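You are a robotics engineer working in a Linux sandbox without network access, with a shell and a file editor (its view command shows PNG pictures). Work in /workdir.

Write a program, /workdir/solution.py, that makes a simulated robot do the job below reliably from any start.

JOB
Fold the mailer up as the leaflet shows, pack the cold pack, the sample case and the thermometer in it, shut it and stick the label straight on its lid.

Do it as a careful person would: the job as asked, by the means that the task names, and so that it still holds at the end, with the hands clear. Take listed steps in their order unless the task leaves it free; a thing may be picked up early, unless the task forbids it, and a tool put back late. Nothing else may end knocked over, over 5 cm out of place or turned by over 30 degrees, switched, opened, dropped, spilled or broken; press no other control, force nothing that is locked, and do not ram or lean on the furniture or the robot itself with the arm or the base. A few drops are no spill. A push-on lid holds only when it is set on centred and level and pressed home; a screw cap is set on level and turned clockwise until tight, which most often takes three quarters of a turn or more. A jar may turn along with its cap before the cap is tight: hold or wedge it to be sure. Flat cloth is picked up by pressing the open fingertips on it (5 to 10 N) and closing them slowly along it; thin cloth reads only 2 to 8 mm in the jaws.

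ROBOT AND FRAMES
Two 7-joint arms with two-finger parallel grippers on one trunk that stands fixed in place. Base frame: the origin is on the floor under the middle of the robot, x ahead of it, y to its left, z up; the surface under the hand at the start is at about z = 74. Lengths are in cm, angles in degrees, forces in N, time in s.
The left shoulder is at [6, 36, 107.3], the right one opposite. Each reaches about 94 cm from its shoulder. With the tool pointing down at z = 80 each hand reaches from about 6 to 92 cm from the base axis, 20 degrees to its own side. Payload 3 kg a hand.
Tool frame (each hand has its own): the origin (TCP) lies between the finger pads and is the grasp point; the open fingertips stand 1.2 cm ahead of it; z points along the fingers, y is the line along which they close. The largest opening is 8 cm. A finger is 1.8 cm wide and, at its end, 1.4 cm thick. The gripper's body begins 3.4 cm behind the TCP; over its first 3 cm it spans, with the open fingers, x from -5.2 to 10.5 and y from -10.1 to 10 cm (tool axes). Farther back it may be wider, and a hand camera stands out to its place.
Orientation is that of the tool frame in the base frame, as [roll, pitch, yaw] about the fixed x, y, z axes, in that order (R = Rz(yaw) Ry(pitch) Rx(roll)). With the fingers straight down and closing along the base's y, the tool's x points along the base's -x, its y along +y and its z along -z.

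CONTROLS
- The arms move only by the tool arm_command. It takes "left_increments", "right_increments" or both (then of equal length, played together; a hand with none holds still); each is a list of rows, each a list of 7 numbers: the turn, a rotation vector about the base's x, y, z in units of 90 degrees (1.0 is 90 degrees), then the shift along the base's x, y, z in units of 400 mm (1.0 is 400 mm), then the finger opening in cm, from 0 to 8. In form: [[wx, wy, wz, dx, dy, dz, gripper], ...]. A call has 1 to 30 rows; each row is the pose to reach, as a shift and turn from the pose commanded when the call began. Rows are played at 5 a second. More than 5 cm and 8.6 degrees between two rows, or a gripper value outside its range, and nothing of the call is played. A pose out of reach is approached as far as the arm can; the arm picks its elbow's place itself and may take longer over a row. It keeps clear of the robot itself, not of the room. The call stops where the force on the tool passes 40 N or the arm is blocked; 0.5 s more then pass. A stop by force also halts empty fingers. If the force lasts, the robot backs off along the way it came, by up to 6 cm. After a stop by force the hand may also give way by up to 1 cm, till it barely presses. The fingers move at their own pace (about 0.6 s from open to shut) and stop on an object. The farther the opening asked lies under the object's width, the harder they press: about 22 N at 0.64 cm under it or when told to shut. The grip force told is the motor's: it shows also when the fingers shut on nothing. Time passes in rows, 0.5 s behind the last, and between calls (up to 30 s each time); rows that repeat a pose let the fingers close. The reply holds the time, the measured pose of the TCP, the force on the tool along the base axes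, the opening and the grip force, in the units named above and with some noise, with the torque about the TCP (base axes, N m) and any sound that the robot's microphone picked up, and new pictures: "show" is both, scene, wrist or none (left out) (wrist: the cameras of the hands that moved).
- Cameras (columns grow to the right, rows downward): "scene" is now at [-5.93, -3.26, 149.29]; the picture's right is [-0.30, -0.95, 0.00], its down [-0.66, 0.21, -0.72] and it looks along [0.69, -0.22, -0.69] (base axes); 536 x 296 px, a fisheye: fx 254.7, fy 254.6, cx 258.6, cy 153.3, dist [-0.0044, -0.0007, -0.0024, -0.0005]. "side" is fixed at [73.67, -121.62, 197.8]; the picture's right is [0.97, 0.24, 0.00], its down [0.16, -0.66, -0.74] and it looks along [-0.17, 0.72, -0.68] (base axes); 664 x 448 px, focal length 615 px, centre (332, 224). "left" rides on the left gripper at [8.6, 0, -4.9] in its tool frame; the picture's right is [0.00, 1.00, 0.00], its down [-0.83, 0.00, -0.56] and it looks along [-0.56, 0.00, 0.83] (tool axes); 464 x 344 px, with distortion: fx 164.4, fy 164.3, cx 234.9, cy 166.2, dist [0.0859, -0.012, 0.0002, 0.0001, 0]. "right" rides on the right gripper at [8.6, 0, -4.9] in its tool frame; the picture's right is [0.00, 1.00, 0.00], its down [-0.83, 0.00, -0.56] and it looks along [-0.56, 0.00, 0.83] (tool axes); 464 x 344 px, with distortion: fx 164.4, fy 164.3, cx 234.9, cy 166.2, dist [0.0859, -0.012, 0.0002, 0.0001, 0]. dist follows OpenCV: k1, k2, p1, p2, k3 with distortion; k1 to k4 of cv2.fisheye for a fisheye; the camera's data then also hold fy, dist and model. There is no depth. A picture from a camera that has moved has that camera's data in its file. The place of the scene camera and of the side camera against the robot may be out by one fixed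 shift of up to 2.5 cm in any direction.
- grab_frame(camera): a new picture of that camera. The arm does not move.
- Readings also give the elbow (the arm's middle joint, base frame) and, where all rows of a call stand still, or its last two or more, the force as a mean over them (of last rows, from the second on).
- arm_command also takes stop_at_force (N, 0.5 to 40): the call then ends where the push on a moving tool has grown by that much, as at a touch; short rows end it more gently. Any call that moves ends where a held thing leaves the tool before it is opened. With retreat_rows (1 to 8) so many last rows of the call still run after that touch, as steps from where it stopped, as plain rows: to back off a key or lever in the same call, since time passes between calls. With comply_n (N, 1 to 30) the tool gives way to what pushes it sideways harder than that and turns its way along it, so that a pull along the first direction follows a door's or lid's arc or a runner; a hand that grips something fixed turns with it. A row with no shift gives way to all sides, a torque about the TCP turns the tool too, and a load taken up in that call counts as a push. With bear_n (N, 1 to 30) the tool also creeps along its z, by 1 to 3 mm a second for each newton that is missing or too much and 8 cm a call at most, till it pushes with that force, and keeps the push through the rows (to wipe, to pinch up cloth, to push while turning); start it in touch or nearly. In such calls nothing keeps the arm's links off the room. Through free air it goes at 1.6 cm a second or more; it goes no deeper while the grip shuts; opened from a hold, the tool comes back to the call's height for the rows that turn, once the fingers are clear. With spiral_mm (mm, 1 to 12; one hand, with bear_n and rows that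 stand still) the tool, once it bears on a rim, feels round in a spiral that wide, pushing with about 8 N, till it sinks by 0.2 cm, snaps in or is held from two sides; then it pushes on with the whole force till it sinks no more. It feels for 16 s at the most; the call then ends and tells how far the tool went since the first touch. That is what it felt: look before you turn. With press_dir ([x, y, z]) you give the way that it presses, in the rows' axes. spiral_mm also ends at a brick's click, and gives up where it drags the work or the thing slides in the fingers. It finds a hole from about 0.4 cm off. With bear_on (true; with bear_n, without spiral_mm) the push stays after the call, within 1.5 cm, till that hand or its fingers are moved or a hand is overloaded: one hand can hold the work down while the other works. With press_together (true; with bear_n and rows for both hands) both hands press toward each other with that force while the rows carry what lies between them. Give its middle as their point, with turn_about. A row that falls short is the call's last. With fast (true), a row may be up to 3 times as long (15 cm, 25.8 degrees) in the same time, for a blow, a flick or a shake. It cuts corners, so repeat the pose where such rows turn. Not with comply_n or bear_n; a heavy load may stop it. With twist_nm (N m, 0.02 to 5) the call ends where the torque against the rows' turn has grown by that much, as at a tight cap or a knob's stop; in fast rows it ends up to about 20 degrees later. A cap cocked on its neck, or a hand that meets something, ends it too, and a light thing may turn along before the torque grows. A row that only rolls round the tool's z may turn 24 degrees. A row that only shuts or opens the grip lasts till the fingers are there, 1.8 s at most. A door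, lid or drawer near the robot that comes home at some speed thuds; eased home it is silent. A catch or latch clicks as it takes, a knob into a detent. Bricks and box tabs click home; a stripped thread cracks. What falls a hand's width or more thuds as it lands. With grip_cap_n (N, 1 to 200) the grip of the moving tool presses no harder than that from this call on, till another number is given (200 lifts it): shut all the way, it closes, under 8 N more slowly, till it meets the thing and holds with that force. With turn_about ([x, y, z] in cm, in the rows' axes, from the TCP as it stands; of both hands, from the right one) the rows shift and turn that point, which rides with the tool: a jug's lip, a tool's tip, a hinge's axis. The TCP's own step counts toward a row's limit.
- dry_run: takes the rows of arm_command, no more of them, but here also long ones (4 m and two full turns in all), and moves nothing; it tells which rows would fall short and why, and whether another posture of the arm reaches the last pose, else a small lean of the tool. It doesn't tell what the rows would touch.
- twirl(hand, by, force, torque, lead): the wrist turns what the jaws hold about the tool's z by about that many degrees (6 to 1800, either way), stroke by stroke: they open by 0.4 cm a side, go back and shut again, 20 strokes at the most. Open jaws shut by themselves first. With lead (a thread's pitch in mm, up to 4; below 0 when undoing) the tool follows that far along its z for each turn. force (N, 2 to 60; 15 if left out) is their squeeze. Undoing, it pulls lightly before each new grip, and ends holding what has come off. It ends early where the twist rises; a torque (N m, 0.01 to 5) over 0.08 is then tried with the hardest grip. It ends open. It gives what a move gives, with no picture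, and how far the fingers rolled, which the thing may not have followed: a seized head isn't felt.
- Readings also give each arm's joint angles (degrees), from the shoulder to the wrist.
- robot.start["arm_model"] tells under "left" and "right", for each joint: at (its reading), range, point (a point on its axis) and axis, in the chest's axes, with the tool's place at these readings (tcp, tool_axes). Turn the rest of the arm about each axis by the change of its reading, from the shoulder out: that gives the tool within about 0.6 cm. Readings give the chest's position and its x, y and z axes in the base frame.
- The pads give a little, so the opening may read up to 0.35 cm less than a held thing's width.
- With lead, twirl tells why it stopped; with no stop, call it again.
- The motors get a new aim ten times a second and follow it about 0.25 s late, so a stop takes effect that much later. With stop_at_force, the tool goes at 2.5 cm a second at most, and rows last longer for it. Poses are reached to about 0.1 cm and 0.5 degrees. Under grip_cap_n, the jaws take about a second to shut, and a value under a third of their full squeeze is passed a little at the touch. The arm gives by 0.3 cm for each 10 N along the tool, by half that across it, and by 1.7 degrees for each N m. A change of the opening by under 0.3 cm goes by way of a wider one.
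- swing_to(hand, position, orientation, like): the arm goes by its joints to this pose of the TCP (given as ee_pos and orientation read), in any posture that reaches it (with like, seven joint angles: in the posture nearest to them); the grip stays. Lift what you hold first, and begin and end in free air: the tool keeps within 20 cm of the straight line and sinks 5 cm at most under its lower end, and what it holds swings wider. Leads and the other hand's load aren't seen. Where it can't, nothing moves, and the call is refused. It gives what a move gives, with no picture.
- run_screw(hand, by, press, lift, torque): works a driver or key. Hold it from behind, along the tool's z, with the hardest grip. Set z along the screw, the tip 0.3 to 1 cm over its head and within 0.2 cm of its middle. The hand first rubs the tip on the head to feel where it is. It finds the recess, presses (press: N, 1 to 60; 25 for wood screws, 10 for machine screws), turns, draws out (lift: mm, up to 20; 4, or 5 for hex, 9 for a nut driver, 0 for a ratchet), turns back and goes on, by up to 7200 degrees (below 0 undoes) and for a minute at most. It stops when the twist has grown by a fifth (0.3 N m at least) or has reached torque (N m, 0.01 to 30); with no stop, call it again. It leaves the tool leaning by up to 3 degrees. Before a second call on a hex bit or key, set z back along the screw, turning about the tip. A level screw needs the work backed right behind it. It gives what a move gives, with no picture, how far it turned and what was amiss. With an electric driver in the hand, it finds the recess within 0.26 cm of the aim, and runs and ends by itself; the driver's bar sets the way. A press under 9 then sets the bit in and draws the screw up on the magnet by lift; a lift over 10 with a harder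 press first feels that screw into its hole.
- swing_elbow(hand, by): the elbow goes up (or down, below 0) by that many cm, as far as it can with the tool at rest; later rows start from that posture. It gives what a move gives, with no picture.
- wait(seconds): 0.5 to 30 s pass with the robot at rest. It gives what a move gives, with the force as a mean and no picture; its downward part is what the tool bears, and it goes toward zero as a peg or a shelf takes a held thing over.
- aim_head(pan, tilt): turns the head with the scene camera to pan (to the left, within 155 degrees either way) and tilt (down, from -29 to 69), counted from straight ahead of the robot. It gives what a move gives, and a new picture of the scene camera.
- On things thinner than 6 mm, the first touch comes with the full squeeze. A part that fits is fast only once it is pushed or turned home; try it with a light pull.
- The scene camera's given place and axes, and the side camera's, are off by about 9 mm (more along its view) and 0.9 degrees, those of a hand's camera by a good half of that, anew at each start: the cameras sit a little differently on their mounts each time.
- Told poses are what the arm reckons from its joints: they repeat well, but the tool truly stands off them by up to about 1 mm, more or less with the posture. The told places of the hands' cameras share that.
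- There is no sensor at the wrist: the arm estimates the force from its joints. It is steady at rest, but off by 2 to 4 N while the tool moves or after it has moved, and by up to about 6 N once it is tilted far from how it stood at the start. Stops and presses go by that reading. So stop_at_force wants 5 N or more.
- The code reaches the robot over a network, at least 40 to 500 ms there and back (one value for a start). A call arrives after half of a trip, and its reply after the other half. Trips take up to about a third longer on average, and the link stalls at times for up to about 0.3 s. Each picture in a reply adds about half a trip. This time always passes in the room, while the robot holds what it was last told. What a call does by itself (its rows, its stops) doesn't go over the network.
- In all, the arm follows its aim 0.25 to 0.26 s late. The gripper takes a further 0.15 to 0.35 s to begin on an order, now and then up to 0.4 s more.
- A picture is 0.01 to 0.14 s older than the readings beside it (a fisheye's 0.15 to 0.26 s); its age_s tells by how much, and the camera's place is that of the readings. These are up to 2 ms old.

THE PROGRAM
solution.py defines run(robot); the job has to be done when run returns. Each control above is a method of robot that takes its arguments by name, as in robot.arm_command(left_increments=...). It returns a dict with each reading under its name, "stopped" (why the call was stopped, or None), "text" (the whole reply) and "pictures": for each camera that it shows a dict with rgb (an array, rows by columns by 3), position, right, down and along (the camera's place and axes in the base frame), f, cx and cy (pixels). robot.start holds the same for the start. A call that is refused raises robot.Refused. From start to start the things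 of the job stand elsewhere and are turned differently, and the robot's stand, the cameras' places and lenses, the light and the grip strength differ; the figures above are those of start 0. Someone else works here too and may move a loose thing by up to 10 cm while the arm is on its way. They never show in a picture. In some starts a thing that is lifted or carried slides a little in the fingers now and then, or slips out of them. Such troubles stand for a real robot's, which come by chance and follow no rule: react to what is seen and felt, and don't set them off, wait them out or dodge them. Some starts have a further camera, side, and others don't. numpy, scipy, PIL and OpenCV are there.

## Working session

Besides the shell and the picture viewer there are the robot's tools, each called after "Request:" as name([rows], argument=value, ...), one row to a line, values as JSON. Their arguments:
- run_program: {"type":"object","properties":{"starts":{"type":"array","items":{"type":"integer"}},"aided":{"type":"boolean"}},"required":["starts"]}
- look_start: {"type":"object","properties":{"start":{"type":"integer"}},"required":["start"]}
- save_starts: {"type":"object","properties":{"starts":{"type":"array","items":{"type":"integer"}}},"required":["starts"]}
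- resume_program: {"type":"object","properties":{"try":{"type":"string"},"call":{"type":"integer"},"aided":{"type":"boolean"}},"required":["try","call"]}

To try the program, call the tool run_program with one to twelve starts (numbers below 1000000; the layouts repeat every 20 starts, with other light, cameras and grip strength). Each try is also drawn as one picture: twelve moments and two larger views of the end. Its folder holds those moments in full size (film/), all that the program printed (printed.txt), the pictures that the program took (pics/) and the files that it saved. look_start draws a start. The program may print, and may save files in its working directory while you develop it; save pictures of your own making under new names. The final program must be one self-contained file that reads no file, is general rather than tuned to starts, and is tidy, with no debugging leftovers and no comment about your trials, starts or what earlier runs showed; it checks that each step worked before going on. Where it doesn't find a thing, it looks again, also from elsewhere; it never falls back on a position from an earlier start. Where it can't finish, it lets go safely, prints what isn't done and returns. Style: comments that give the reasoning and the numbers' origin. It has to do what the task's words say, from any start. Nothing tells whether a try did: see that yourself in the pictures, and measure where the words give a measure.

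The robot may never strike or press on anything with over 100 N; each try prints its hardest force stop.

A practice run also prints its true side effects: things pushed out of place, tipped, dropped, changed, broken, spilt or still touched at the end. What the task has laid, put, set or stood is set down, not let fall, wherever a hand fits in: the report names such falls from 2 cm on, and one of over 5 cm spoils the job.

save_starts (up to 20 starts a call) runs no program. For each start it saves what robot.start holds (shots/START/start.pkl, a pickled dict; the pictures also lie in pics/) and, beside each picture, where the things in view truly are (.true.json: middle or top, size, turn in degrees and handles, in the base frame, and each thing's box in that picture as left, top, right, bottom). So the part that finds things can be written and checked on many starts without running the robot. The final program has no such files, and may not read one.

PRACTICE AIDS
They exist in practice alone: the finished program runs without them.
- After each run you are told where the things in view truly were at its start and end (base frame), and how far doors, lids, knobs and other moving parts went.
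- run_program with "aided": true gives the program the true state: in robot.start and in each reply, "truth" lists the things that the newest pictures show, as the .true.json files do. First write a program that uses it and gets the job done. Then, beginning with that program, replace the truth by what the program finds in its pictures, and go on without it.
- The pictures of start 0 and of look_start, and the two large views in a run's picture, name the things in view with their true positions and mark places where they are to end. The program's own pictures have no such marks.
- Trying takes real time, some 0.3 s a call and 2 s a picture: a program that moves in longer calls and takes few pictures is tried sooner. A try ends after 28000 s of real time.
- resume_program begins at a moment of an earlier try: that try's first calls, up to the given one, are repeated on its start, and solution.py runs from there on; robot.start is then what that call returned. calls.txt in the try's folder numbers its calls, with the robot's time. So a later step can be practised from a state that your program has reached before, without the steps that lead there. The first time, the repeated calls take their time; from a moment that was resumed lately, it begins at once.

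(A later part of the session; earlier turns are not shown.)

```bash
cd /workdir; cat src/p2_vision.py src/p3_rig.py
```

```text
# -------------------------------------------------------------------------------------- seeing

CAMERA_AT = np.array([8.6, 0, -4.9])        # a hand camera in tool axes, from the task's text
CAMERA_ALONG = np.array([-0.56, 0, 0.83])


def ramp(x, zero, one):
    return np.clip((x - zero) / (one - zero), 0, 1)


def sample(image, pixels):
    pixels = pixels.astype(np.float32)
    return cv2.remap(image, pixels[..., 0], pixels[..., 1], cv2.INTER_LINEAR)


def fill(size, parts):
    """The mask that convex parts cover, each given by the pixels of its corners."""
    mask = np.zeros(size, np.uint8)
    for corners in parts:
        cv2.fillConvexPoly(mask, cv2.convexHull((corners * 8).astype(np.int32)), 1, shift=3)
    return mask


class View:
    """One hand-camera picture, undistorted, with the robot's own parts masked."""

    def __init__(self, picture, hand, rig):
        self.hand = hand
        self.focal = np.array([picture['f'], picture.get('fy', picture['f'])])
        self.centre = np.array([picture['cx'], picture['cy']])
        self.told = (np.array([picture[k] for k in ('right', 'down', 'along')]),
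                     np.array(picture['position'], float))
        self.set_mount(rig.mount[hand])
        matrix = np.vstack([np.c_[np.diag(self.focal), self.centre], Z])
        rgb = cv2.undistort(np.asarray(picture['rgb'], np.float32), matrix,
                            np.array(picture.get('dist', [0] * 5), float))
        self.rgb = cv2.GaussianBlur(rgb, (0, 0), 0.9)
        self.size = rgb.shape[:2]
        hidden = fill(self.size, self.pixels([p for p in rig.shape() if self.depth(p).min() > 1]))
        hidden |= rgb.max(2) == 0
        hidden[[0, -1]] = hidden[:, [0, -1]] = 1
        self.clear = 1 - cv2.dilate(hidden, np.ones((11, 11))).astype(np.float32)
        self.set_cast(rig.cast[hand])

    def set_mount(self, mount):
        """Corrects the told camera by a shift and a turn in its own axes."""
        R, position = self.told
        self.R = Rotation.from_rotvec(mount[3:], degrees=True).as_matrix() @ R
        self.position = position + mount[:3] @ R

    def tints(self):
        """log(red / green), log(green / blue) and log(green); the 6 calms the noise of the dark."""
        r, g, b = np.log(self.rgb + 6).transpose(2, 0, 1)
        return np.dstack([r - g, g - b, g])

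    def set_cast(self, cast):
        """Rates each pixel (0 to 1) for each material, by its tints against the table top's.

        Measured that way, whatever the light and camera: card (0.33, 0.15), white paper
        (0.17, -0.15), the cold pack (-0.33, -0.47) and the sample case (0.72, 0.7).
        """
        red, warm, light = (self.tints() - cast).astype(np.float32).transpose(2, 0, 1)
        orange = ramp(red, 0.48, 0.58) * ramp(warm, 0.2, 0.35)
        card = ramp(red, 0.1, 0.24) * ramp(red + 0.5 * warm, 0.14, 0.27) * (1 - orange)
        blue = ramp(red, -0.08, -0.2) * ramp(warm, -0.15, -0.3)
        grey = ramp(red, 0.05, 0.12) * ramp(warm, 0.02, -0.05) * (1 - card)
        dark = ramp(light, -0.7, -1.0) * (1 - card) * (1 - orange) * (1 - blue)
        table = ramp(red, 0.12, 0.05) * (1 - blue) * (1 - dark)
        # The items are printed on and shiny, so their outlines are told by what they are not.
        item = cv2.morphologyEx(1 - table, cv2.MORPH_CLOSE, np.ones((3, 3)))
        item *= 1 - cv2.dilate(cv2.erode(card, np.ones((7, 7))), np.ones((11, 11)))
        self.rating = {'card': card, 'table': table, 'item': item, 'cold pack': blue, 'sample case': orange,
                       'thermometer': item * (1 - blue) * (1 - orange),
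                       'paper': grey * ramp(light, -0.35, -0.05), 'feeder': ramp(light, -0.3, -0.6)}
        self.votes = {name: ((2 * rating - 1) * self.clear)[::2, ::2] for name, rating in self.rating.items()}

    def depth(self, points):
        return (points - self.position) @ self.R[2]

    def project(self, points):
        seen = (points - self.position) @ self.R.T
        return seen[..., :2] / np.maximum(seen[..., 2:], 1) * self.focal + self.centre

    def pixels(self, shape, frame=None):
        points = np.concatenate(shape)
        pixels = self.project(points if frame is None else frame.point(points))
        ends = list(itertools.accumulate(map(len, shape)))
        return [pixels[a:b] for a, b in zip([0] + ends, ends)]

    def cover(self, material, shape, frame):
        """How many more of the pixels that a shape would cover show the material than do not."""
        votes = self.votes[material]
        return votes[fill(votes.shape, [p / 2 for p in self.pixels(shape, frame)]) > 0].sum()

    def outline(self, parts):
        """Points along the parts' joint outline: (corner, next corner, share of the way), normals."""
        corners = np.concatenate(parts)
        spots, first = [], 0
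        for part in parts:
            hull = first + cv2.convexHull(part.astype(np.float32), returnPoints=False).ravel()
            first += len(part)
            for a, b in zip(hull, np.roll(hull, -1)):
                count = min(int(np.linalg.norm(corners[b] - corners[a]) / 3), 300)
                spots += [(a, b, (k + 0.5) / count) for k in range(count)]
        spots = np.reshape(spots, (-1, 3))
        along = corners[spots[:, 1].astype(int)] - corners[spots[:, 0].astype(int)]
        normals = along[:, ::-1] * [1, -1] / np.linalg.norm(along, axis=1, keepdims=True)
        if len(spots):
            across = on_outline(corners, spots)[:, None] + normals[:, None] * np.c_[[-3, 2, 4]]
            keep = ((sample(fill(self.size, parts), across[:, 1:]).max(1) == 0)
                    & (sample(self.clear, across).min(1) > 0.9))
            spots, normals = spots[keep], normals[keep]
        return spots, normals

    def edges(self, points, normals, material, reach):
        """How far along each normal the material really ends (pixels), and where it does so."""
        steps = np.arange(-reach - 3, reach + 3.1, 0.5)
        across = points[:, None] + normals[:, None] * steps[:, None]
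        rating, rgb = sample(self.rating[material], across), sample(self.rgb, across)
        drop = (rating[:, :-12] - rating[:, 12:]) * sample(self.clear, across)[:, 6:-6]
        slope = np.linalg.norm(rgb[:, 7:-5] - rgb[:, 5:-7], axis=2)
        steps = steps[6:-6]
        score = np.maximum(drop, 0) ** 2 * slope
        best = np.argmax(np.sqrt(score) * (1 - 0.5 * (steps / reach) ** 2), 1)
        weight = score ** 2 * (np.abs(steps - steps[best, None]) <= 1.5) + 1e-9
        return weight @ steps / weight.sum(1), drop[np.arange(len(best)), best] > 0.4


def on_outline(corners, spots):
    a, b = corners[spots[:, 0].astype(int)], corners[spots[:, 1].astype(int)]
    return a + spots[:, 2:] * (b - a)


def fit_outline(views, material, draw, guess, spread, reaches=(9, 6, 4, 3)):
    """Adjusts numbers till the outlines that draw() makes of them lie on the pictures' edges.

    spread tells how far each number may be off its guess. Returns the numbers, and the share of
    the outline that lies within 2 pixels of an edge.
    """
    values = guess = np.array(guess, float)
    share = 0
    for reach in reaches:
        matches, total = [], 0
        for k, (view, parts) in enumerate(zip(views, draw(values))):
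            spots, normals = view.outline(parts)
            total += len(spots)
            if len(spots):
                points = on_outline(np.concatenate(parts), spots)
                offset, found = view.edges(points, normals, material, reach)
                matches.append((k, spots[found], normals[found],
                                ((points * normals).sum(1) + offset)[found]))
        if sum(len(match[1]) for match in matches) < 8:
            return guess, 0

        def misses(values):
            corners = [np.concatenate(parts) for parts in draw(values)]
            return np.concatenate([(on_outline(corners[k], spots) * normals).sum(1) - edge
                                   for k, spots, normals, edge in matches])

        def cost(values):   # Cauchy's loss on the edges, since some of them are false ones
            miss, scale = misses(values), reach / 3
            return np.r_[np.sign(miss) * scale * np.sqrt(np.log1p((miss / scale) ** 2)),
                         2 * (values - guess) / spread]
        values = least_squares(cost, values, x_scale=spread, max_nfev=12).x
        share = np.sum(np.abs(misses(values)) < 2) / total
    return values, share


def search(view, material, shape, places, z=TABLE_Z, step=2.0):
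    """The (x, y, yaw) at which a shape covers most of its material, starting from some places."""
    def score(place):
        return view.cover(material, shape, Frame(*place, z))

    def climb(place):
        for size in (step, step / 2, step / 4):
            for _ in range(10):
                best = max((place + np.multiply(move, size) for move in
                            itertools.product((0, -1, 1), (0, -1, 1), (0, -4, 4))), key=score)
                if np.array_equal(best, place):
                    break
                place = best
        return place
    return max(map(climb, sorted(map(np.array, places), key=score)[-3:]), key=score)


def around(place, reach, step, turns):
    shifts = np.arange(-reach, reach + 0.01, step)
    return [place + np.array(move) for move in itertools.product(shifts, shifts, turns)]


# ---------------------------------------------------------------------------------------- arms

class Rig:
    """Moves the hands to absolute poses; the robot itself only takes steps from its last aim."""

    def __init__(self, robot):
        self.robot = robot
        self.reading = robot.start
        self.model = robot.start['arm_model']
        self.mount = {hand: np.zeros(6) for hand in HANDS}   # each camera's error, once measured
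        self.cast = {hand: np.zeros(3) for hand in HANDS}    # the table top's tints in each camera
        self.aim = {hand: self.pose(hand) for hand in HANDS}

    def pose(self, hand):
        R = Rotation.from_euler('xyz', self.reading[hand + '_orientation'], degrees=True).as_matrix()
        return Pose(self.reading[hand + '_ee_pos'] + TIP * R[:, 2], R, self.opening(hand))

    def opening(self, hand):
        return self.reading[hand + '_opening']

    def force(self, hand):
        return np.array(self.reading[hand + '_contact_force'])

    def joints(self, hand):
        return np.array(self.reading[hand + '_joint angles'])

    def forward(self, hand, joints):
        """The fingertips' place, the tool axes and a point on each joint, by the arm's model."""
        model = self.model[hand]
        R, shift, points = np.eye(3), np.array(self.reading['chest position']), []
        for point, axis, angle in zip(np.array(model['point']), model['axis'], joints - model['at']):
            points.append(R @ point + shift)
            R = R @ rot(axis, angle)
            shift = points[-1] - R @ point
        R, tcp = R @ np.transpose(model['tool_axes']), R @ model['tcp'] + shift
        return tcp + TIP * R[:, 2], R, np.array(points)

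    def shape(self):
        """Blocks round both hands and forearms, which hide things from the cameras."""
        blocks = []
        for hand in HANDS:
            pose, joints = self.pose(hand), self.forward(hand, self.joints(hand))[2]
            blocks += [pose.tip + block @ pose.R.T for block in hand_shape(pose.grip)]
            line = [pose.tip - 18 * pose.R[:, 2], *joints[:2:-1]]
            ball = 7.5 * np.r_[np.eye(3), -np.eye(3)]
            blocks += [np.r_[a + ball, b + ball] for a, b in zip(line, line[1:])]
        return blocks

    def solve(self, hand, pose, seed):
        """Joint angles for a pose, near the seed with the elbow up, and how far they miss it."""
        low, high = np.transpose(self.model[hand]['range'])
        seed = np.clip(seed, low + 1, high - 1)

        def miss(joints):
            tip, R, _ = self.forward(hand, joints)
            return np.r_[tip - pose.tip, 0.2 * turn_between(R, pose.R),
                         0.0003 * (joints - seed), 0.003 * joints[2]]
        found = least_squares(miss, seed, bounds=(low, high), max_nfev=60)
        return found.x, np.linalg.norm(found.fun[:6])

    def posture(self, hand, pose):
        """The easiest joint angles for a pose, and their strain: over 100 is hardly reachable."""
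        low, high = np.transpose(self.model[hand]['range'])
        found = []
        for wrist in (-160, -45, 70):
            joints, miss = self.solve(hand, pose, [20, 10, 0, 115, 0, 55, wrist])
            cramp = np.maximum(0, 20 - np.minimum(joints - low, high - joints)).sum()
            found.append((joints, 200 * miss + 3 * cramp + abs(joints[2]) + 0.1 * abs(joints[4])))
        return min(found, key=lambda option: option[1])

    def sync(self, hand):
        self.aim[hand] = self.pose(hand)._replace(grip=self.aim[hand].grip)

    def rows(self, ways, step, turn):
        """Cuts the hands' ways into rows of at most `step` cm and `turn` degrees, kept in time."""
        count = max(map(len, ways.values()))
        ways = {h: [self.aim[h]] + way + way[-1:] * (count - len(way)) for h, way in ways.items()}
        rows = []
        for i in range(count):
            legs = {h: (way[i], way[i + 1], turn_between(way[i].R, way[i + 1].R))
                    for h, way in ways.items()}
            parts = int(np.ceil(max(max(np.linalg.norm(b.tip - a.tip) / step,
                                        np.linalg.norm(w) / turn, 1) for a, b, w in legs.values())))
            for k in np.arange(1, parts + 1) / parts:
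                rows.append({h: Pose(a.tip + k * (b.tip - a.tip),
                                     Rotation.from_rotvec(k * w, degrees=True).as_matrix() @ a.R, b.grip)
                             for h, (a, b, w) in legs.items()})
        return rows

    def play(self, rows, **options):
        """One call of the robot. Returns why it stopped, if it did."""
        for hand in rows[0]:
            start = self.aim[hand]
            options[hand + '_increments'] = [
                [*turn_between(start.R, p.R) / 90,
                 *(p.tip - start.tip - TIP * (p.R - start.R)[:, 2]) / 40, float(np.clip(p.grip, 0, 8))]
                for p in (row[hand] for row in rows)]
        self.reading = self.robot.arm_command(**options)
        self.aim.update(rows[-1])
        if self.reading['stopped']:
            for hand in HANDS:   # a stop makes both arms aim where they stand
                self.sync(hand)
        return self.reading['stopped']

    def together(self, ways, step=4.0, turn=8.0, rest=0, carrying=False):
        """Moves hands through lists of poses, then lets them rest for some rows."""
        rows = self.rows(ways, step, turn)
        rows += rows[-1:] * rest
        aims, restarts = dict(self.aim), 0
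        while rows:
            call = rows[:30]
            stopped = self.play(call)
            if stopped and 'left the tool' in stopped and not carrying and restarts < 6:
                # Card that turns between the fingers reads as a lost load: go on from there,
                # and give the other hand back the push that the stop took from it.
                restarts += 1
                rows = [{**aims, **row} for row in rows[np.argmin([self.distance(row) for row in call]):]]
                continue
            if stopped:
                raise Failed('the arm stopped: ' + stopped)
            if 'out of reach' in self.reading['text']:
                short = self.distance(call[-1])
                for hand in ways:
                    if f'{hand} hand out of reach' in self.reading['text']:
                        self.sync(hand)
                if short > 1:
                    raise Failed('a pose is out of reach')
            rows = rows[30:]

    def distance(self, row):
        """How far the hands are from a row; 5 degrees count as 1 cm."""
        return max(np.linalg.norm(p.tip - self.pose(h).tip)
                   + np.linalg.norm(turn_between(p.R, self.pose(h).R)) / 5 for h, p in row.items())

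    def move(self, hand, *poses, **pace):
        self.together({hand: list(poses)}, **pace)

    def shift(self, hand, by, **pace):
        self.move(hand, self.aim[hand]._replace(tip=self.aim[hand].tip + by), **pace)

    def rise(self, hand, height):
        self.shift(hand, Z * max(0, TABLE_Z + height - self.aim[hand].tip[2]))

    def draw_back(self, hand, by):
        self.shift(hand, -by * self.aim[hand].R[:, 2])

    def grip(self, hand, opening):
        self.move(hand, self.aim[hand]._replace(grip=opening), rest=3)
        return self.opening(hand)

    def touch(self, hand, depth, force=5):
        """Lowers the hand till it feels a force; returns the fingertips' height, or None."""
        down = self.aim[hand]._replace(tip=self.aim[hand].tip - depth * Z)
        rows = self.rows({hand: [down]}, 0.08, 8)   # a stop comes 0.25 s late: 1 mm at this pace
        for i in range(0, len(rows), 30):
            if self.play(rows[i:i + 30], stop_at_force=force):
                return self.pose(hand).tip[2] - TABLE_Z
        return None

    def trim(self, hand, pose):
        """Moves to a pose and takes out the millimetre by which the arm may miss it."""
        self.move(hand, pose, step=0.15)
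        for _ in range(2):
            error = pose.tip - self.pose(hand).tip
            if abs(error[2]) > 0.025 or np.linalg.norm(error) > 0.07:
                self.shift(hand, error, step=0.15)

    def press(self, hand, pose, force):
        """Sets the fingers down on card that lies about 0.4 cm under a pose, and pushes on it."""
        self.move(hand, pose._replace(tip=pose.tip + 6 * Z), pose)
        if self.touch(hand, 1.5) is None:
            raise Failed('the fingers met nothing')
        self.shift(hand, -0.05 * force * Z, step=0.15)   # arm, wrist and card give 0.5 cm for 10 N

    def swing(self, hand, pose):
        """Goes through free air by the joints, which also puts the elbow back up."""
        joints = self.posture(hand, pose)[0]
        self.reading = self.robot.swing_to(
            hand=hand, position=(pose.tip - TIP * pose.R[:, 2]).tolist(), like=joints.tolist(),
            orientation=Rotation.from_matrix(pose.R).as_euler('xyz', degrees=True).tolist())
        self.aim[hand] = pose._replace(grip=self.aim[hand].grip)
        if self.reading['stopped']:
            self.sync(hand)
            raise Failed('the arm stopped: ' + self.reading['stopped'])

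    def home(self, hand):
        """Parks a hand on its own side, above the raised lid's height, with its elbow up."""
        pose = BASE.pose([45, -31 * SIGN[hand], 27], axes(180), self.aim[hand].grip)
        self.move(hand, self.aim[hand]._replace(tip=pose.tip))
        self.swing(hand, pose)

    def look(self, hand):
        self.reading = {**self.reading, **self.robot.grab_frame(camera=hand)}
        return View(self.reading['pictures'][hand], hand, self)

    def look_at(self, hand, target, azimuth, pitch, distance):
        """Takes a picture of a point. The camera looks straight down at a pitch of 34 degrees."""
        R = axes(azimuth, azimuth + 180, pitch)
        camera = target - distance * R @ CAMERA_ALONG
        pose = Pose(camera - R @ (CAMERA_AT - TIP * Z), R, 8)   # open fingers hide least
        if np.linalg.norm(turn_between(self.aim[hand].R, R)) > 75 or abs(self.joints(hand)[2]) > 15:
            self.swing(hand, pose)
        self.move(hand, pose, rest=3 if self.opening(hand) < 7.5 else 1)
        return self.look(hand)
```

```bash
cd /workdir; cat src/p4_scene.py src/p5_poses.py
```

```text
# ------------------------------------------------------------------------------- what is where

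GRID = np.stack(np.meshgrid(np.arange(10., 95), np.arange(-60., 65), TABLE_Z, indexing='ij'), -1)[:, :, 0]
GRID_X, GRID_Y = GRID[..., 0], GRID[..., 1]
WORK_PLACE = np.array([48, -3, -90])   # both arms reach the mailer well here, with its front to them

# What the card and the hands sweep in each step (mailer's frame), from their sizes and poses.
FLAPS = [rect(-23.5, 23.5, -6.4, 6.4), rect(-16, 16, -9, 17)]
FLAT = [rect(-23.5, 23.5, -6.4, 6.4), rect(-16, 16, -12.7, 23), rect(-9, 9, 23, 31)]
ROOM = {'front wall': [rect(-4, 4, -20.5, 0)],
        'back wall': FLAT + [rect(-23.5, 23.5, 0, 14)],
        'left flap': FLAPS + [rect(-43, 0, -8, 4)],
        'right ears': FLAPS + [rect(0, 29, -17, 0), rect(0, 32, 0, 20)],
        'left roll': FLAPS + [rect(-42, 27, -6, 6)],
        'right flap': [rect(0, 30, -13, 17), rect(0, 36, -9, 5)],
        'box': [rect(-47, 14, -8, 17)]}


def from_above(views, material, height=0):
    """A material's mean rating at each centimetre of a level plane."""
    total, count = 0, 0.1
    for view in views:
        pixels = view.project(GRID + height * Z)
        total = total + sample(view.rating[material] * view.clear, pixels)
        count = count + sample(view.clear, pixels)
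    return total / count


def peak(image, width):
    """Where a grid's mean over a square of this width stands out most, and that mean."""
    mean, surround = (cv2.blur(image.astype(np.float32), (k, k)).ravel() for k in (width, width + 10))
    best = np.argmax(mean - surround / 2)
    return GRID.reshape(-1, 3)[best] * [1, 1, 0], mean[best]


def distance_to(points, frame, rects):
    """How far each point lies outside some rectangles, seen from above; below 0 inside one."""
    local, rects = frame.local(points)[..., None, :2], np.array(rects)
    outside = np.maximum(rects[:, 0] - local, local - rects[:, 2])
    return (np.linalg.norm(np.maximum(outside, 0), axis=-1) + np.minimum(outside.max(-1), 0)).min(-1)


def footprint(name):
    return [block_shape(ITEMS[name])[0][:4, :2]]


def apart(a, b, period=360):
    """How much two frames differ; 5 degrees count as 1 cm."""
    return np.linalg.norm(a.origin - b.origin) + abs(wrap(a.yaw - b.yaw, period)) / 5


def fit_block(view, material, size, frame, reach):
    """The frame of a block that lies within reach of where it is expected, and how well it fits."""
    shape, z = block_shape(size), frame.origin[2]
    place = search(view, material, shape, around(frame.place(), reach, 2, range(-90, 90, 30)), z, 1)
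    place, share = fit_outline([view], material, lambda place: [view.pixels(shape, Frame(*place, z))],
                               place, np.array([1, 1, 10]), (5, 4, 3))
    return Frame(*place, z), share


class Scene:
    """What the pictures have shown of the table and the things on it."""

    def __init__(self, rig):
        self.rig = rig
        self.edge = self.leaflet = None   # x of the table's front edge and of the leaflet's foot
        self.wall = self.leaflet_end = None   # y of the room's wall and of the leaflet's left end
        self.box = self.label = None
        self.folds = {name: 0.0 for name in PANELS if name != 'floor'}
        self.items = {}                   # those that still lie on the table

    def calibrate(self, hand):
        """Finds the flat blank, and from four sights of it how the camera sits on its mount."""
        rig, s, blank = self.rig, SIGN[hand], mailer_shape({})
        overview = rig.look_at(hand, BASE.point([48, -10 * s, 0]), 180, 30, 48)
        tints = sample(overview.tints(), overview.project(GRID))[(abs(GRID_X - 52) < 13) & (abs(GRID_Y) < 40)]
        green = (abs(tints[:, 0] + 0.085) < 0.165) & (tints[:, 1] > -0.1)
        if not green.any():
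            raise Failed('the table top is not in sight')
        rig.cast[hand] = np.median(tints[green], 0)
        overview.set_cast(rig.cast[hand])
        place = search(overview, 'card', blank, around([45, 0, 0], 15, 5, range(0, 360, 20)))
        views = [overview] + [rig.look_at(hand, Frame(*place).point(6 * Y), 180 + s * turn, pitch, 35)
                              for turn, pitch in ((-40, 10), (90, 15), (160, 5))]
        rig.home(hand)

        def draw(values):
            for view in views:
                view.set_mount(values[3:])
            return [view.pixels(blank, Frame(*values[:3])) for view in views]
        spread = np.array([3, 3, 5, 0.5, 0.5, 0.5, 0.6, 0.6, 0.6])   # the mount's is in the task's text
        values, share = fit_outline(views, 'card', draw, np.r_[place, np.zeros(6)], spread, (12, 9, 6, 4, 3))
        if share < 0.8:
            raise Failed('the flat mailer is not clearly in sight')
        self.box, rig.mount[hand] = Frame(*values[:3]), values[3:]
        return views

    def survey(self):
        for hand in HANDS:
            self.rig.home(hand)
        views = self.calibrate('right') + self.calibrate('left')
        views.append(self.rig.look_at('left', BASE.point([46, 30, 0]), 180, 30, 42))
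        top = (from_above(views, 'table') > 0.5).astype(np.uint8)
        top = cv2.morphologyEx(top, cv2.MORPH_OPEN, np.ones((5, 5))) > 0
        self.edge = np.quantile(np.where(top, GRID_X, 99).min(0)[top.any(0)], 0.3) - 0.5
        self.wall = np.median(np.where(top, GRID_Y, -99).max(1)[top.any(1)]) + 0.5
        paper = (from_above(views, 'item') > 0.4) & (GRID_X > self.edge + 40)
        self.leaflet = np.quantile(np.where(paper, GRID_X, 99).min(0)[abs(GRID_Y[0]) < 13], 0.3) - 0.5
        past_foot = (abs(GRID_X - self.leaflet - 4) < 2) & (GRID_Y > 0)
        self.leaflet_end = np.where(top & past_foot, GRID_Y, self.wall).min()
        for name in ITEMS:
            self.find_item(name, views)
        self.find_label(views)
        for hand in HANDS:
            self.rig.home(hand)

    def table_top(self, margin):
        """The grid's part that is this far from the table's edge, the wall and the leaflet."""
        beside = (GRID_Y > self.leaflet_end + margin) & (GRID_X < self.leaflet + 12 - margin)
        return ((GRID_X > self.edge + margin) & (GRID_Y < self.wall - margin)
                & (beside | (GRID_X < self.leaflet - margin)))

    def find_item(self, name, views=()):
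        """Searches the table for an item, in given pictures and then in new ones from other places."""
        free = self.table_top(2) & (GRID_Y > self.box.origin[1] - 12)
        for other, frame in self.items.items():
            if other != name:
                free &= distance_to(GRID, frame, footprint(other)) > 1
        for spot in [None] * bool(views) + [(46, 30), (38, 36), (60, 28), (46, 5)]:
            if spot:
                views = [self.rig.look_at('left', BASE.point([*spot, 0]), 180, 30, 38)]
            place, rating = peak(from_above(views, name, ITEMS[name][2]) * free, 3)
            view = max(views, key=lambda view: view.cover('item', block_shape((3, 3, 2)), Frame(*place)))
            frame, share = fit_block(view, 'item', ITEMS[name], Frame(*place), 2)
            if rating > 0.5 and share > 0.5:
                self.items[name] = frame
                return
        raise Failed(f'the {name} is not in sight')

    def see_item(self, name, view):
        frame, share = fit_block(view, 'item', ITEMS[name], self.items[name], 2)
        if share > 0.5:
            self.items[name] = frame
        else:
            self.find_item(name)

    def find_label(self, views):
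        """The label is the white patch over the dark feeder; its free end points away from that."""
        feeder = from_above(views, 'feeder') * (GRID_X > self.edge + 2) * (abs(GRID_Y + 32) < 20)
        place, _ = peak(feeder, 11)
        near = np.hypot(GRID_X - place[0], GRID_Y - place[1]) < 13
        place, _ = peak(from_above(views, 'paper', LABEL_Z - TABLE_Z) * near, 7)
        self.label = Frame(*place, LABEL_Z)
        view = self.see_label()
        turned = Frame(*self.label.place() + [0, 0, 180], LABEL_Z)
        self.label = max(self.label, turned, key=lambda frame: view.cover('feeder', [slab(FEEDER, 0)], frame))

    def see_label(self):
        for azimuth, pitch, distance in ((180, 30, 24), (225, 15, 28), (150, 10, 32)):
            view = self.rig.look_at('right', self.label.origin, azimuth, pitch, distance)
            frame, share = fit_block(view, 'paper', LABEL, self.label, 4)
            if share > 0.7:
                self.label = frame
                return view
        raise Failed('the label is not in sight on its feeder')

    def fit_box(self, view, place, unsure):
        """Fits the mailer's place and all its folds; the unsure ones may be far off."""
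        folds = dict(self.folds)
        for name in unsure:
            folds[name] += max(range(-120, 41, 10), key=lambda by: view.cover(
                'card', mailer_shape({**folds, name: folds[name] + by}), Frame(*place)) - 0.3 * abs(by)
                if folds[name] + by > -10 else -np.inf)

        def draw(values):
            return [view.pixels(mailer_shape(dict(zip(folds, values[3:]))), Frame(*values[:3]))]
        spread = np.array([1, 1, 3] + [10 if name in unsure else 3 for name in folds])
        return fit_outline([view], 'card', draw, [*place, *folds.values()], spread)

    def see_box(self, view, *unsure):
        values, share = self.fit_box(view, self.box.place(), unsure)
        if share < 0.85:   # someone may have moved it
            place = search(view, 'card', mailer_shape(self.folds), around(self.box.place(), 10, 5, (-25, 0, 25)))
            values, share = max((values, share), self.fit_box(view, place, unsure), key=lambda fit: fit[1])
        if share > 0.6:
            self.box, self.folds = Frame(*values[:3]), dict(zip(self.folds, values[3:]))
        return share > 0.6

    def crowding(self, place, rects):
        """By how much the rectangles would come nearer than 1.5 cm to what stands on the table."""
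        frame = Frame(*place)
        corners = frame.point(slab(np.concatenate(rects), 0))
        rim = np.concatenate([np.linspace(a, b, 5) for a, b in zip(FEEDER, np.roll(FEEDER, 1, 0))])
        gaps = [distance_to(self.label.point(slab(rim, 0)), frame, rects).min(),
                self.leaflet - corners[:, 0].max(), self.wall - corners[:, 1].max(),
                frame.point(3 * Y)[0] - self.edge - 10]   # its weight stays well on the table
        return np.maximum(0, 1.5 - np.array(gaps)).sum()

    def roomy(self, place, rects, reach):
        return min(around(place, reach, 1, [0]),
                   key=lambda near: 20 * self.crowding(near, rects) + np.linalg.norm((near - place) * [2, 1, 0]))

    def way(self, start, step):
        """Places that lead the mailer to one with room for a step; none if it has room already."""
        start = np.r_[start[:2], wrap(start[2] + 130) - 130]   # the way round that the wrist allows
        goal = self.roomy(WORK_PLACE, ROOM[step], 22)
        if self.crowding(start, ROOM[step]) < 0.5 and np.all(abs(start - goal) < [4, 5, 5]):
            return []
        places = [start]
        for left in range(int(np.max(abs(goal - start) / [3, 3, 8])) + 1, 1, -1):
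            places.append(self.roomy(places[-1] + (goal - places[-1]) / left,
                                     FLAT if step == 'back wall' else FLAPS, 6 * (step != 'box')))
        return places[1:] + [goal]


# ------------------------------------------------------------------ where the hands meet the card
# Fingertips and card grip each other too well to slide, so each pose follows one spot of a panel
# round its crease. The hands' turns and leans keep their wide bodies off the lid and each other.

def front_pose(box, side, angle, grip=0, height=3.55):
    """Pinching the front wall near one end, where it leaves room for the other hand."""
    return box.pose([7 * SIGN[side], -HALF_DEPTH - height * cosd(angle), CARD / 2 + height * sind(angle)],
                    rot(X, 90 - angle) @ mirrored(side, 0, 0, 8), grip)


def side_pose(box, hand, grip=0, back=0):
    """Pinching a locked side wall, ahead of where the lid's wing comes down."""
    R = axes(-90, -90, 10)
    return box.pose([9.97 * SIGN[hand], -3.6, 4.4] - back * R[:, 2], R, grip)


# (wall, is it upright): the opening, then rows of the ear's angle and the hand's axes there.
# Opened wide, one finger pushes while the hand's body stays away from the lid.
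EAR_HANDS = {
    ('front', False): (0, [(0, -20, -40, 18), (40, -20, -20, 16), (90, -20, 0, 10), (130, -20, 0, 8)]),
    ('back', False): (8, [(40, -52, -45, 23), (90, -62, -45, 23), (130, -75, -45, 20)]),
    ('front', True): (8, [(40, -70, -20, 14), (90, -75, -10, 12), (130, -85, 20, 10), (170, -85, 50, 12)]),
    ('back', True): (8, [(40, -52, -45, 23), (90, -62, -50, 23), (130, -80, -65, 24), (170, -102, -78, 24)])}


def ear_pose(box, hand, wall, slope, angle, gap=0, out=0, up=0):
    """A finger behind an ear, 4.6 cm from its crease, on a wall that stands at this slope."""
    s, end, upright = SIGN[hand], 1 if wall == 'back' else -1, slope > 80
    grip, table = EAR_HANDS[wall, upright]
    angles, *columns = zip(*table)
    R = mirrored(hand, *(np.interp(angle, angles, column) for column in columns))
    height = 3.55
    if wall == 'back' and not upright:   # that wall leans far back, and gives way to the push
        slope -= np.interp(angle, [110, 170], [0, 9])
        height = np.interp(angle, [0, 40, 90], [4.7, 3.9, 3.5])
    inward = np.array([0, -end * sind(slope), cosd(slope)])
    normal, along = inward * cosd(angle) - s * X * sind(angle), s * X * cosd(angle) + inward * sind(angle)
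    half = FINGER / 2 if grip else FINGER
    stand_off = (slab(rect(-HALF_WIDTH, HALF_WIDTH, -half, half), -1.7) @ R.T @ normal).max()
    crease = [(10 + out) * s, end * (HALF_DEPTH + height * cosd(slope)), CARD / 2 + up + height * sind(slope)]
    finger = crease + 4.6 * along - (stand_off + CARD / 2 + gap) * normal
    return box.pose(finger - s * (grip / 2 + FINGER - half) * R[:, 1], R, grip)


def both_ears_pose(box, hand, slope, up=0):
    """A fingertip on the cut corner of each of two ears that are folded in by 68 degrees."""
    inward, height = 4.75 * sind(68), 5.25
    return box.pose([SIGN[hand] * (10 + 4.75 * cosd(68)), height * cosd(slope) + inward * (1 - sind(slope)),
                     CARD / 2 + height * sind(slope) + inward * cosd(slope) + up],
                    mirrored(hand, -14, 0, 30), 1.2)


def flap_point(outer, inner, along):
    """(u, z) on the outside of a side's inner wall, with its two walls at these slopes."""
    crease = [10.3, CARD / 2] + 6.33 * unit(outer) + 0.67 * unit((outer + inner) / 2)
    return crease + along * unit(inner) + CARD / 2 * unit(inner - 90)


def scoop_pose(box, hand, outer, inner, out=0, up=0, v=-4.5, overlap=1.7):
    """The end of a side flap lying on the pad of the lower finger of a leaning, open hand."""
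    lean = 35
    u, z = flap_point(outer, inner, 6.3) - overlap * unit(max(inner, 90 - lean)) - 4 * unit(-lean)
    return box.pose([(u + out) * SIGN[hand], v, z + up], mirrored(hand, -90, 0, lean), 8)


def roll_pose(box, hand, outer, inner, lean, along, out=0, up=0):
    """One finger rolls the inner wall over; from half way on the other one backs the outer wall."""
    over = flap_point(outer, inner, along - FINGER)
    grip = 4 if inner < 160 else (10.45 - over[0]) / cosd(lean)
    if inner < 90 - lean:      # the flap's end lies on the finger's back
        pad = flap_point(outer, inner, 6.2) - (6.2 - along) * unit(90 - lean) + FINGER * unit(-lean)
    elif inner < 180 - lean:   # the tip's outer edge pushes
        pad = flap_point(outer, inner, along) + FINGER * unit(-lean)
    else:                      # its inner edge pushes
        pad = over
    u, z = pad + grip / 2 * unit(-lean)
    return box.pose([(u + out) * SIGN[hand], 0, z + up], mirrored(hand, -90, 0, lean), grip)


# The slopes of the outer and inner wall, the hand's lean and the fingertip's place on the wall.
ROLL = [(45, 65, 30, 4.8), (55, 90, 35, 4.4), (75, 120, 35, 4.4), (88, 145, 35, 4.4), (90, 165, 35, 4.4),
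        (90, 180, 35, 4.4), (90, 200, 28, 4.4), (90, 215, 12, 5), (90, 225, 4, 5.5), (90, 238, 0, 5.7)]


def lid_edge_pose(box, hand, u, v, grip):
    """A nearly level hand astride the side of the open lid; v counts from the lid's plane."""
    return box.hinged(HALF_DEPTH, -2).pose([u * SIGN[hand], HALF_DEPTH + v, 13.25],
                                           mirrored(hand, 180, 0, 76), grip)


def wing_pose(box, hand, angle, gap=0, out=0):
    """The front finger pushes a wing round; past 90 degrees the other one backs the lid."""
    lever = 4.5 if angle <= 90 else 3.1
    u, v = [9.37, 0] + lever * unit(-angle) + CARD / 2 * unit(90 - angle)
    pad = v + gap + FINGER * (angle <= 90) - np.interp(angle, [0, 15, 90], [0, 1.1, 0])
    grip = 4 if angle <= 90 else 0.5 - pad
    return lid_edge_pose(box, hand, u + out, pad + grip / 2, grip)


def tuck_point(lid, tuck, along, off=0):
    """(v, z) on the tuck, with the lid open by one angle and the tuck folded by the other."""
    return [6.62, 6.45] + LID * unit(180 - lid) + along * unit(180 - lid + tuck) + off * unit(90 - lid + tuck)


def tuck_pinch_pose(box, lid, tuck, grip=0, along=1.7):
    return box.pose([5, *tuck_point(lid, tuck, along)], rot(X, 90 - lid + tuck) @ axes(0), grip)


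def tuck_push_pose(box, lid, tuck, gap=0):
    """The back of the left hand's finger on the tuck: first on its edge, then on its face."""
    slope = lid - tuck
    forward, outward = np.interp(slope, [-80, -20], [14, 0]), np.interp(slope, [-45, -10], [20, 0])
    if slope > 0:
        v, z = tuck_point(lid, tuck, TUCK, CARD / 2) + [0.45, gap]
    else:
        v, z = tuck_point(lid, tuck, 4, CARD / 2 + gap) - FINGER * unit(forward)
    return box.pose([0, v, z + HALF_WIDTH * sind(outward)], rot(X, forward) @ axes(180, 180, outward))
```

```bash
cd /workdir; cat src/p6_fold.py
```

```text
# ------------------------------------------------------------------------------------- folding
# Measured on the card: a crease bent to some angle springs back to 0.58 * (angle - 14), so each
# panel is bent well past where it has to stay. The mailer weighs 2 N and a crease takes about
# 5 N, so one hand always holds the mailer while the other one folds.

class Folder(Scene):
    """Turns the flat blank into an open box."""

    def __init__(self, rig):
        super().__init__(rig)
        self.holder = None   # the hand that pinches the mailer

    def watch(self, hand, *unsure):
        """Looks at the mailer from above that hand's side; if that is no good, from elsewhere."""
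        s, held = SIGN[hand], self.box
        for azimuth, pitch, distance in ((115, -15, 36), (100, -5, 42), (140, -5, 42)):
            view = self.rig.look_at(hand, self.box.point([0, 2, 4]) - 3 * s * Y, -s * azimuth, pitch, distance)
            if self.see_box(view, *unsure):
                break
        else:
            raise Failed('the mailer is not clearly in sight')
        if self.holder:   # a pinch places it more exactly than a picture does
            if apart(held, self.box) > 1.2:
                raise Failed('the mailer has slipped in the fingers')
            self.box = held

    def check(self, hand, **least):
        """Makes sure that creases have kept at least these angles."""
        least = {name.replace('_', ' '): angle for name, angle in least.items()}
        self.watch(hand, *least)
        for name, angle in least.items():
            if self.folds[name] < angle:
                raise Failed(f'the {name} panel stands at {self.folds[name]:.0f} degrees only')

    def approach(self, hand, hover):
        """Brings a hand to hover(box); the other camera checks that the mailer is still there."""
        self.watch(OTHER[hand])
        for _ in range(3):
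            box = self.box
            self.rig.move(hand, hover(box))
            self.watch(OTHER[hand])
            if apart(box, self.box) < 1.5:
                return self.box
        raise Failed('the mailer does not lie still')

    def pinch(self, hand, pose, thickness):
        self.rig.move(hand, pose, step=0.3, rest=3)
        if abs(self.rig.opening(hand) - thickness) > 0.2:
            raise Failed(f'the fingers hold {self.rig.opening(hand)} cm, not the wall')
        self.let_go()
        self.holder = hand

    def take_front(self, hand, side=None):
        """Pinches the front wall, taking over from the other hand if that one holds it."""
        if self.holder == hand:
            return
        rig, side = self.rig, side or hand
        rig.swing(hand, front_pose(self.box, side, 80, 0, 17))
        if self.holder:
            angle = rest = self.folds['front']
        else:
            self.approach(hand, lambda box: front_pose(box, side, 75, 8, 10))
            rest = self.folds['front']
            angle = 75 if rest < 75 else 90
        # Wide jaws would push the mailer away by the wall's top edge: they first close on the
        # wall as it leans, and stand it up from there.
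        pose, slant = front_pose(self.box, side, angle, 0, 3.6), 2.7 * sind(angle - rest)
        astride = Pose(front_pose(self.box, side, rest).tip - slant / 2 * self.box.R[:, 1], pose.R, 4 + slant)
        rig.move(hand, astride._replace(tip=astride.tip - 5 * astride.R[:, 2]), astride)
        if slant > 0.6:
            rig.grip(hand, slant)
        self.pinch(hand, pose, CARD)
        self.folds['front'] = angle

    def let_go(self):
        if self.holder:
            hand, self.holder = self.holder, None
            self.rig.grip(hand, 4)
            self.rig.draw_back(hand, 6)
            self.rig.rise(hand, 16)

    def tilt_front(self, angle):
        self.rig.move(self.holder, front_pose(self.box, self.holder, angle, 0, 3.5), turn=4)
        self.folds['front'] = angle

    def carry(self, places):
        """Slides the pinched mailer along some places, with the pinched end just off the table."""
        if not places:
            return
        grasp = self.rig.aim[self.holder]
        tip, R = self.box.local(grasp.tip), self.box.R.T @ grasp.R
        frames = [self.box] + [Frame(*place) for place in places]
        self.rig.home(OTHER[self.holder])
        self.box = frames[-1]
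        self.rig.move(self.holder, *[frame.pose(tip + 0.45 * Z, R) for frame in frames],
                      self.box.pose(tip, R), step=0.8, turn=2.5)

    def hold_for(self, hand, step):
        """Has a hand hold the mailer by its front wall where there is room for a step."""
        self.take_front(hand)
        self.carry(self.way(self.box.place(), step))
        self.watch(OTHER[hand])

    def drag_blank(self):
        """Draws the flat blank along under a fingertip till there is room before its front wall."""
        for _ in range(6):
            if self.crowding(self.box.place(), ROOM['front wall']) < 1:
                return
            R = axes(180, -90, 15)
            box = self.approach('right', lambda box: Pose(box.point([0, 5, 5]), R, 0))
            stroke = 2 * (self.roomy(box.place(), ROOM['front wall'], 12) - box.place())   # half is slip
            stroke *= min(1, 8 / (np.linalg.norm(stroke) + 0.01))
            self.rig.press('right', Pose(box.point([0, 5, 1.1]) - stroke / 4, R, 0), 3)
            self.rig.shift('right', stroke, step=0.3)
            self.rig.rise('right', 12)
            self.box = Frame(*box.place() + stroke / 2)
            self.watch('left')
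        raise Failed('there is no room before the front wall')

    def lift_front_wall(self):
        """The back of a finger, just clear of the table, pushes on the wall's edge and rubs it up."""
        rig = self.rig
        self.drag_blank()
        lifter = 'left' if self.box.R[1, 1] < -0.7 else 'right'
        side = 'right' if self.box.R[1, 0] * SIGN[lifter] < 0 else 'left'   # its camera points outward
        s, R = SIGN[side], mirrored(side, 0)
        rig.swing(lifter, self.box.pose([8 * s, -13, 16], R))
        box = self.approach(lifter, lambda box: box.pose([2.2 * s, -14, 5], R))

        def finger(v, z):
            return box.pose([2.2 * s, v - FINGER, z], R)
        # The edge is 3 mm high, so the table's height is felt: beside the wall, or else on it.
        on_table = finger(-13, 0).tip[0] > self.edge + 1
        rig.move(lifter, finger(-13, 0.6) if on_table else finger(-9, 0.9))
        felt = rig.touch(lifter, 1.2)
        if felt is None:
            raise Failed('the fingers did not meet the table')
        low = felt + 0.04 - CARD * (not on_table)
        rig.move(lifter, rig.aim[lifter]._replace(tip=rig.aim[lifter].tip + 0.3 * Z), finger(-13, felt + 0.3))
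        leaning = rot(X, -14) @ mirrored(side, 180, 180, 28)
        rig.swing(OTHER[lifter], box.pose([-12 * s, 3, 16], leaning))
        rig.press(OTHER[lifter], box.pose([-2.3 * s, 1.5, low_corner(leaning) + 0.7], leaning), 18)
        # At first the finger has only the edge's 3 mm to hold on to. Two short strokes leave the
        # wall at some 13 degrees, so that the long one holds. The blank gives way a little each time.
        strokes = [(0, 40, 0.8), (4, 40, 1), (13, 88, 1.2)]
        for first, last, push in strokes if self.folds['front'] < 20 else [(self.folds['front'], 88, 0.8)]:
            angles = np.linspace(first, last, 12)
            arc = [finger(push + 0.004 * min(a - first, 40) - HALF_DEPTH - 6.15 * cosd(a),
                          low + 6.1 * (sind(a) - sind(first))) for a in angles]
            rig.trim(lifter, finger(-13, low))
            rig.move(lifter, arc[0], step=0.1)
            rig.move(lifter, *arc[1:], step=0.3)
            rig.move(lifter, *arc[:1:-2], finger(-13.2, 1))
        rig.rise(lifter, 10)
        rig.rise(OTHER[lifter], 14)
        rig.home(OTHER[lifter])
        self.folds['front'] = 40
        self.check(OTHER[lifter], front=28)
        if lifter == 'left':
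            rig.home(lifter)

    def fold_back_wall(self):
        """With the lid held down, the floor is swung up and over by its front wall, and back."""
        rig = self.rig
        if abs(wrap(self.box.yaw - WORK_PLACE[2])) > 140:   # too far round for one turn of the wrist
            self.take_front('right', 'left')
            self.carry([place for place in self.way(self.box.place(), 'back wall') if place[2] < -170])
            self.let_go()
            self.folds['front'] = 40
        self.hold_for('right', 'back wall')
        box, leaning = self.box, rot(X, -10) @ axes(180, 180, 25)
        rig.press('left', box.pose([-4, 17, low_corner(leaning) + 0.7], leaning), 11)

        def stand(*angles):
            rig.move('right', *[front_pose(box.hinged(HALF_DEPTH, -a, CARD / 2), 'right',
                                           np.interp(a, [0, 30, 80, 137], [75, 60, 10, -22]))
                                for a in np.linspace(*angles)])
        stand(0, 80, 17)
        rig.rise('left', 5)
        rig.move('left', box.pose([-28, 19, 15], leaning))
        stand(80, 138, 12)
        stand(138, 0, 26)
        for angle in (110, 80):   # the front wall was bent back on the way: crease it again
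            self.tilt_front(angle)
        rig.move('left', box.pose([-28, 0, 20], leaning))
        self.folds['back'] = 60
        self.check('left', back=48)

    def fold_ears(self, hand, peak_angle, upright=False):
        """Bends both ears of one side in; 130 degrees leave them at 68, and 170 at 88."""
        self.tilt_front(90 if upright else 70)
        for wall in ('front', 'back'):
            name, slope = f'{hand} {wall} ear', 88 if upright else min(self.folds[wall], 75)

            def at(*args):
                return ear_pose(self.box, hand, wall, slope, *args)
            if upright:
                way_in = [at(55, 0.5, 6, 9), at(55, 0.5, 4, 4), at(55, 0.5)]
            elif wall == 'back':   # from the side, under the leaning lid
                way_in = [at(0, 1, 7, 11), at(0, 1.3, 5, 5), at(0, 1.3, 2.5, 0.6), at(0, 1.3, 0, 0.4)]
            else:
                way_in = [at(0, 1, 0, 11), at(0, 1)]
            self.rig.move(hand, *way_in)
            self.rig.move(hand, *map(at, np.linspace(55 * upright, peak_angle, 18)), step=1)
            end = 75 if upright else 60
            self.rig.move(hand, *map(at, np.linspace(peak_angle - 10, end, 7)), at(end, 0, 3, 2), at(end, 0, 7, 8))
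            self.folds[name] = 0.58 * (peak_angle - 14)
        self.rig.move(hand, self.box.pose([24 * SIGN[hand], -5, 18], mirrored(hand, -40)))
        self.check(hand, **{f'{hand}_{wall}_ear': 50 for wall in ('front', 'back')})

    def scoop_flap(self, hand, front):
        """The holder tips the mailer back, a finger gets under the side flap and creases it up."""
        rig, box, holder = self.rig, self.box, self.holder

        def tipped(*angles):
            return [front_pose(box.hinged(HALF_DEPTH, -a), holder, front, 0, 3.6 if a else 3.5) for a in angles]

        def at(*args, **kwargs):
            return scoop_pose(box, hand, *args, **kwargs)
        self.tilt_front(front)
        rig.move(hand, at(0, 0, 2.6, 14))
        rig.move(holder, *tipped(7, 14, 21))
        rig.move(hand, at(0, 0, 2.6, 6, -3.8), at(0, 0, 1, 3.3, -3.8), at(0, 0, -0.1, 3.3, -3.8), step=1.5)
        rig.together({holder: tipped(14, 7, 0), hand: [at(13, 17, v=-4.2), at(13, 20), at(13, 24)]}, step=0.7)
        rig.move(hand, *[at(*slopes, overlap=2.2) for slopes in
                         ((25, 45), (40, 65), (55, 85), (72, 108), (86, 125))], step=1)
        rig.move(hand, at(60, 90), at(45, 60), at(35, 40), at(35, 40, 3), at(35, 40, 3, 7))
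        self.folds.update({f'{hand} outer': 35, f'{hand} top': 5})
        self.check(hand, **{f'{hand}_outer': 24})

    def roll_flap(self, hand):
        """Rolls the inner wall over the ears and pinches both walls till its tabs click home."""
        rig, box, s = self.rig, self.box, SIGN[hand]
        rig.move(hand, roll_pose(box, hand, 40, 45, 25, 4.8, 3, 7), roll_pose(box, hand, 40, 45, 25, 4.8, 2))
        rig.move(hand, *[roll_pose(box, hand, *stage) for stage in ROLL], step=0.6, turn=3)
        z = box.local(rig.pose(hand).tip)[2]
        for u, grip in ((9.3, 2.3), (9.5, 0)):
            rig.move(hand, box.pose([u * s, 0, z], axes(-90), grip), rest=3)
        for lean in (4, 8, 4, 0, 12, 6, 0):   # rocking the wall outward lifts the tabs into their slots
            rig.move(hand, box.pose([(10.45 - rig.opening(hand) / 2) * s, 0, z + 0.1],
                                    mirrored(hand, -90, 0, lean)), turn=1, rest=1)
            if lean == 0 and rig.opening(hand) < 1.1:
                break
        thickness = rig.opening(hand)
        rig.grip(hand, 2.5)
        rig.rise(hand, 12)
        self.folds.update({f'{hand} outer': 90, f'{hand} top': 83, f'{hand} inner': 97, 'back': 88,
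                           f'{hand} front ear': 90, f'{hand} back ear': 90})
        if not 0.7 < thickness < 1.1:   # two walls and an ear
            raise Failed(f'the {hand} wall is {thickness} cm thick and so not locked')

    def fold_left_ears(self):
        self.hold_for('right', 'left flap')
        self.fold_ears('left', 170)

    def raise_left_flap(self):
        self.hold_for('right', 'left flap')
        self.scoop_flap('left', 80)

    def bend_right_ears(self):
        """Only part of the way in, where a push on their corners stands both walls up."""
        self.hold_for('left', 'right ears')
        self.fold_ears('right', 130)

    def lock_left_side(self):
        """The flap only goes over the ears with both walls upright: the right hand keeps them so."""
        self.hold_for('left', 'left roll')
        self.tilt_front(90)
        rig, box, slope = self.rig, self.box, self.folds['back']
        rig.move('right', *[both_ears_pose(box, 'right', slope, up) for up in (9, 0.8)], rest=2)
        rig.move('right', *[both_ears_pose(box, 'right', a, -0.1) for a in (slope, 70, 78, 84, 89)], step=0.25)
        rig.move('right', both_ears_pose(box, 'right', 90, -0.5), step=0.1)
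        self.let_go()
        self.folds['back'] = 90
        self.check('left', back=82, front=78)
        self.roll_flap('left')
        rig.draw_back('right', 12)
        self.check('left', left_outer=80, back=78)

    def fold_right_ears(self):
        self.hold_for('left', 'right flap')
        self.fold_ears('right', 171, upright=True)

    def raise_right_flap(self):
        self.hold_for('left', 'right flap')
        self.scoop_flap('right', 90)

    def lock_right_side(self):
        self.hold_for('left', 'right flap')
        self.roll_flap('right')
        self.check('right', right_outer=80)
        self.carry(self.way(self.box.place(), 'box'))
        self.let_go()
```

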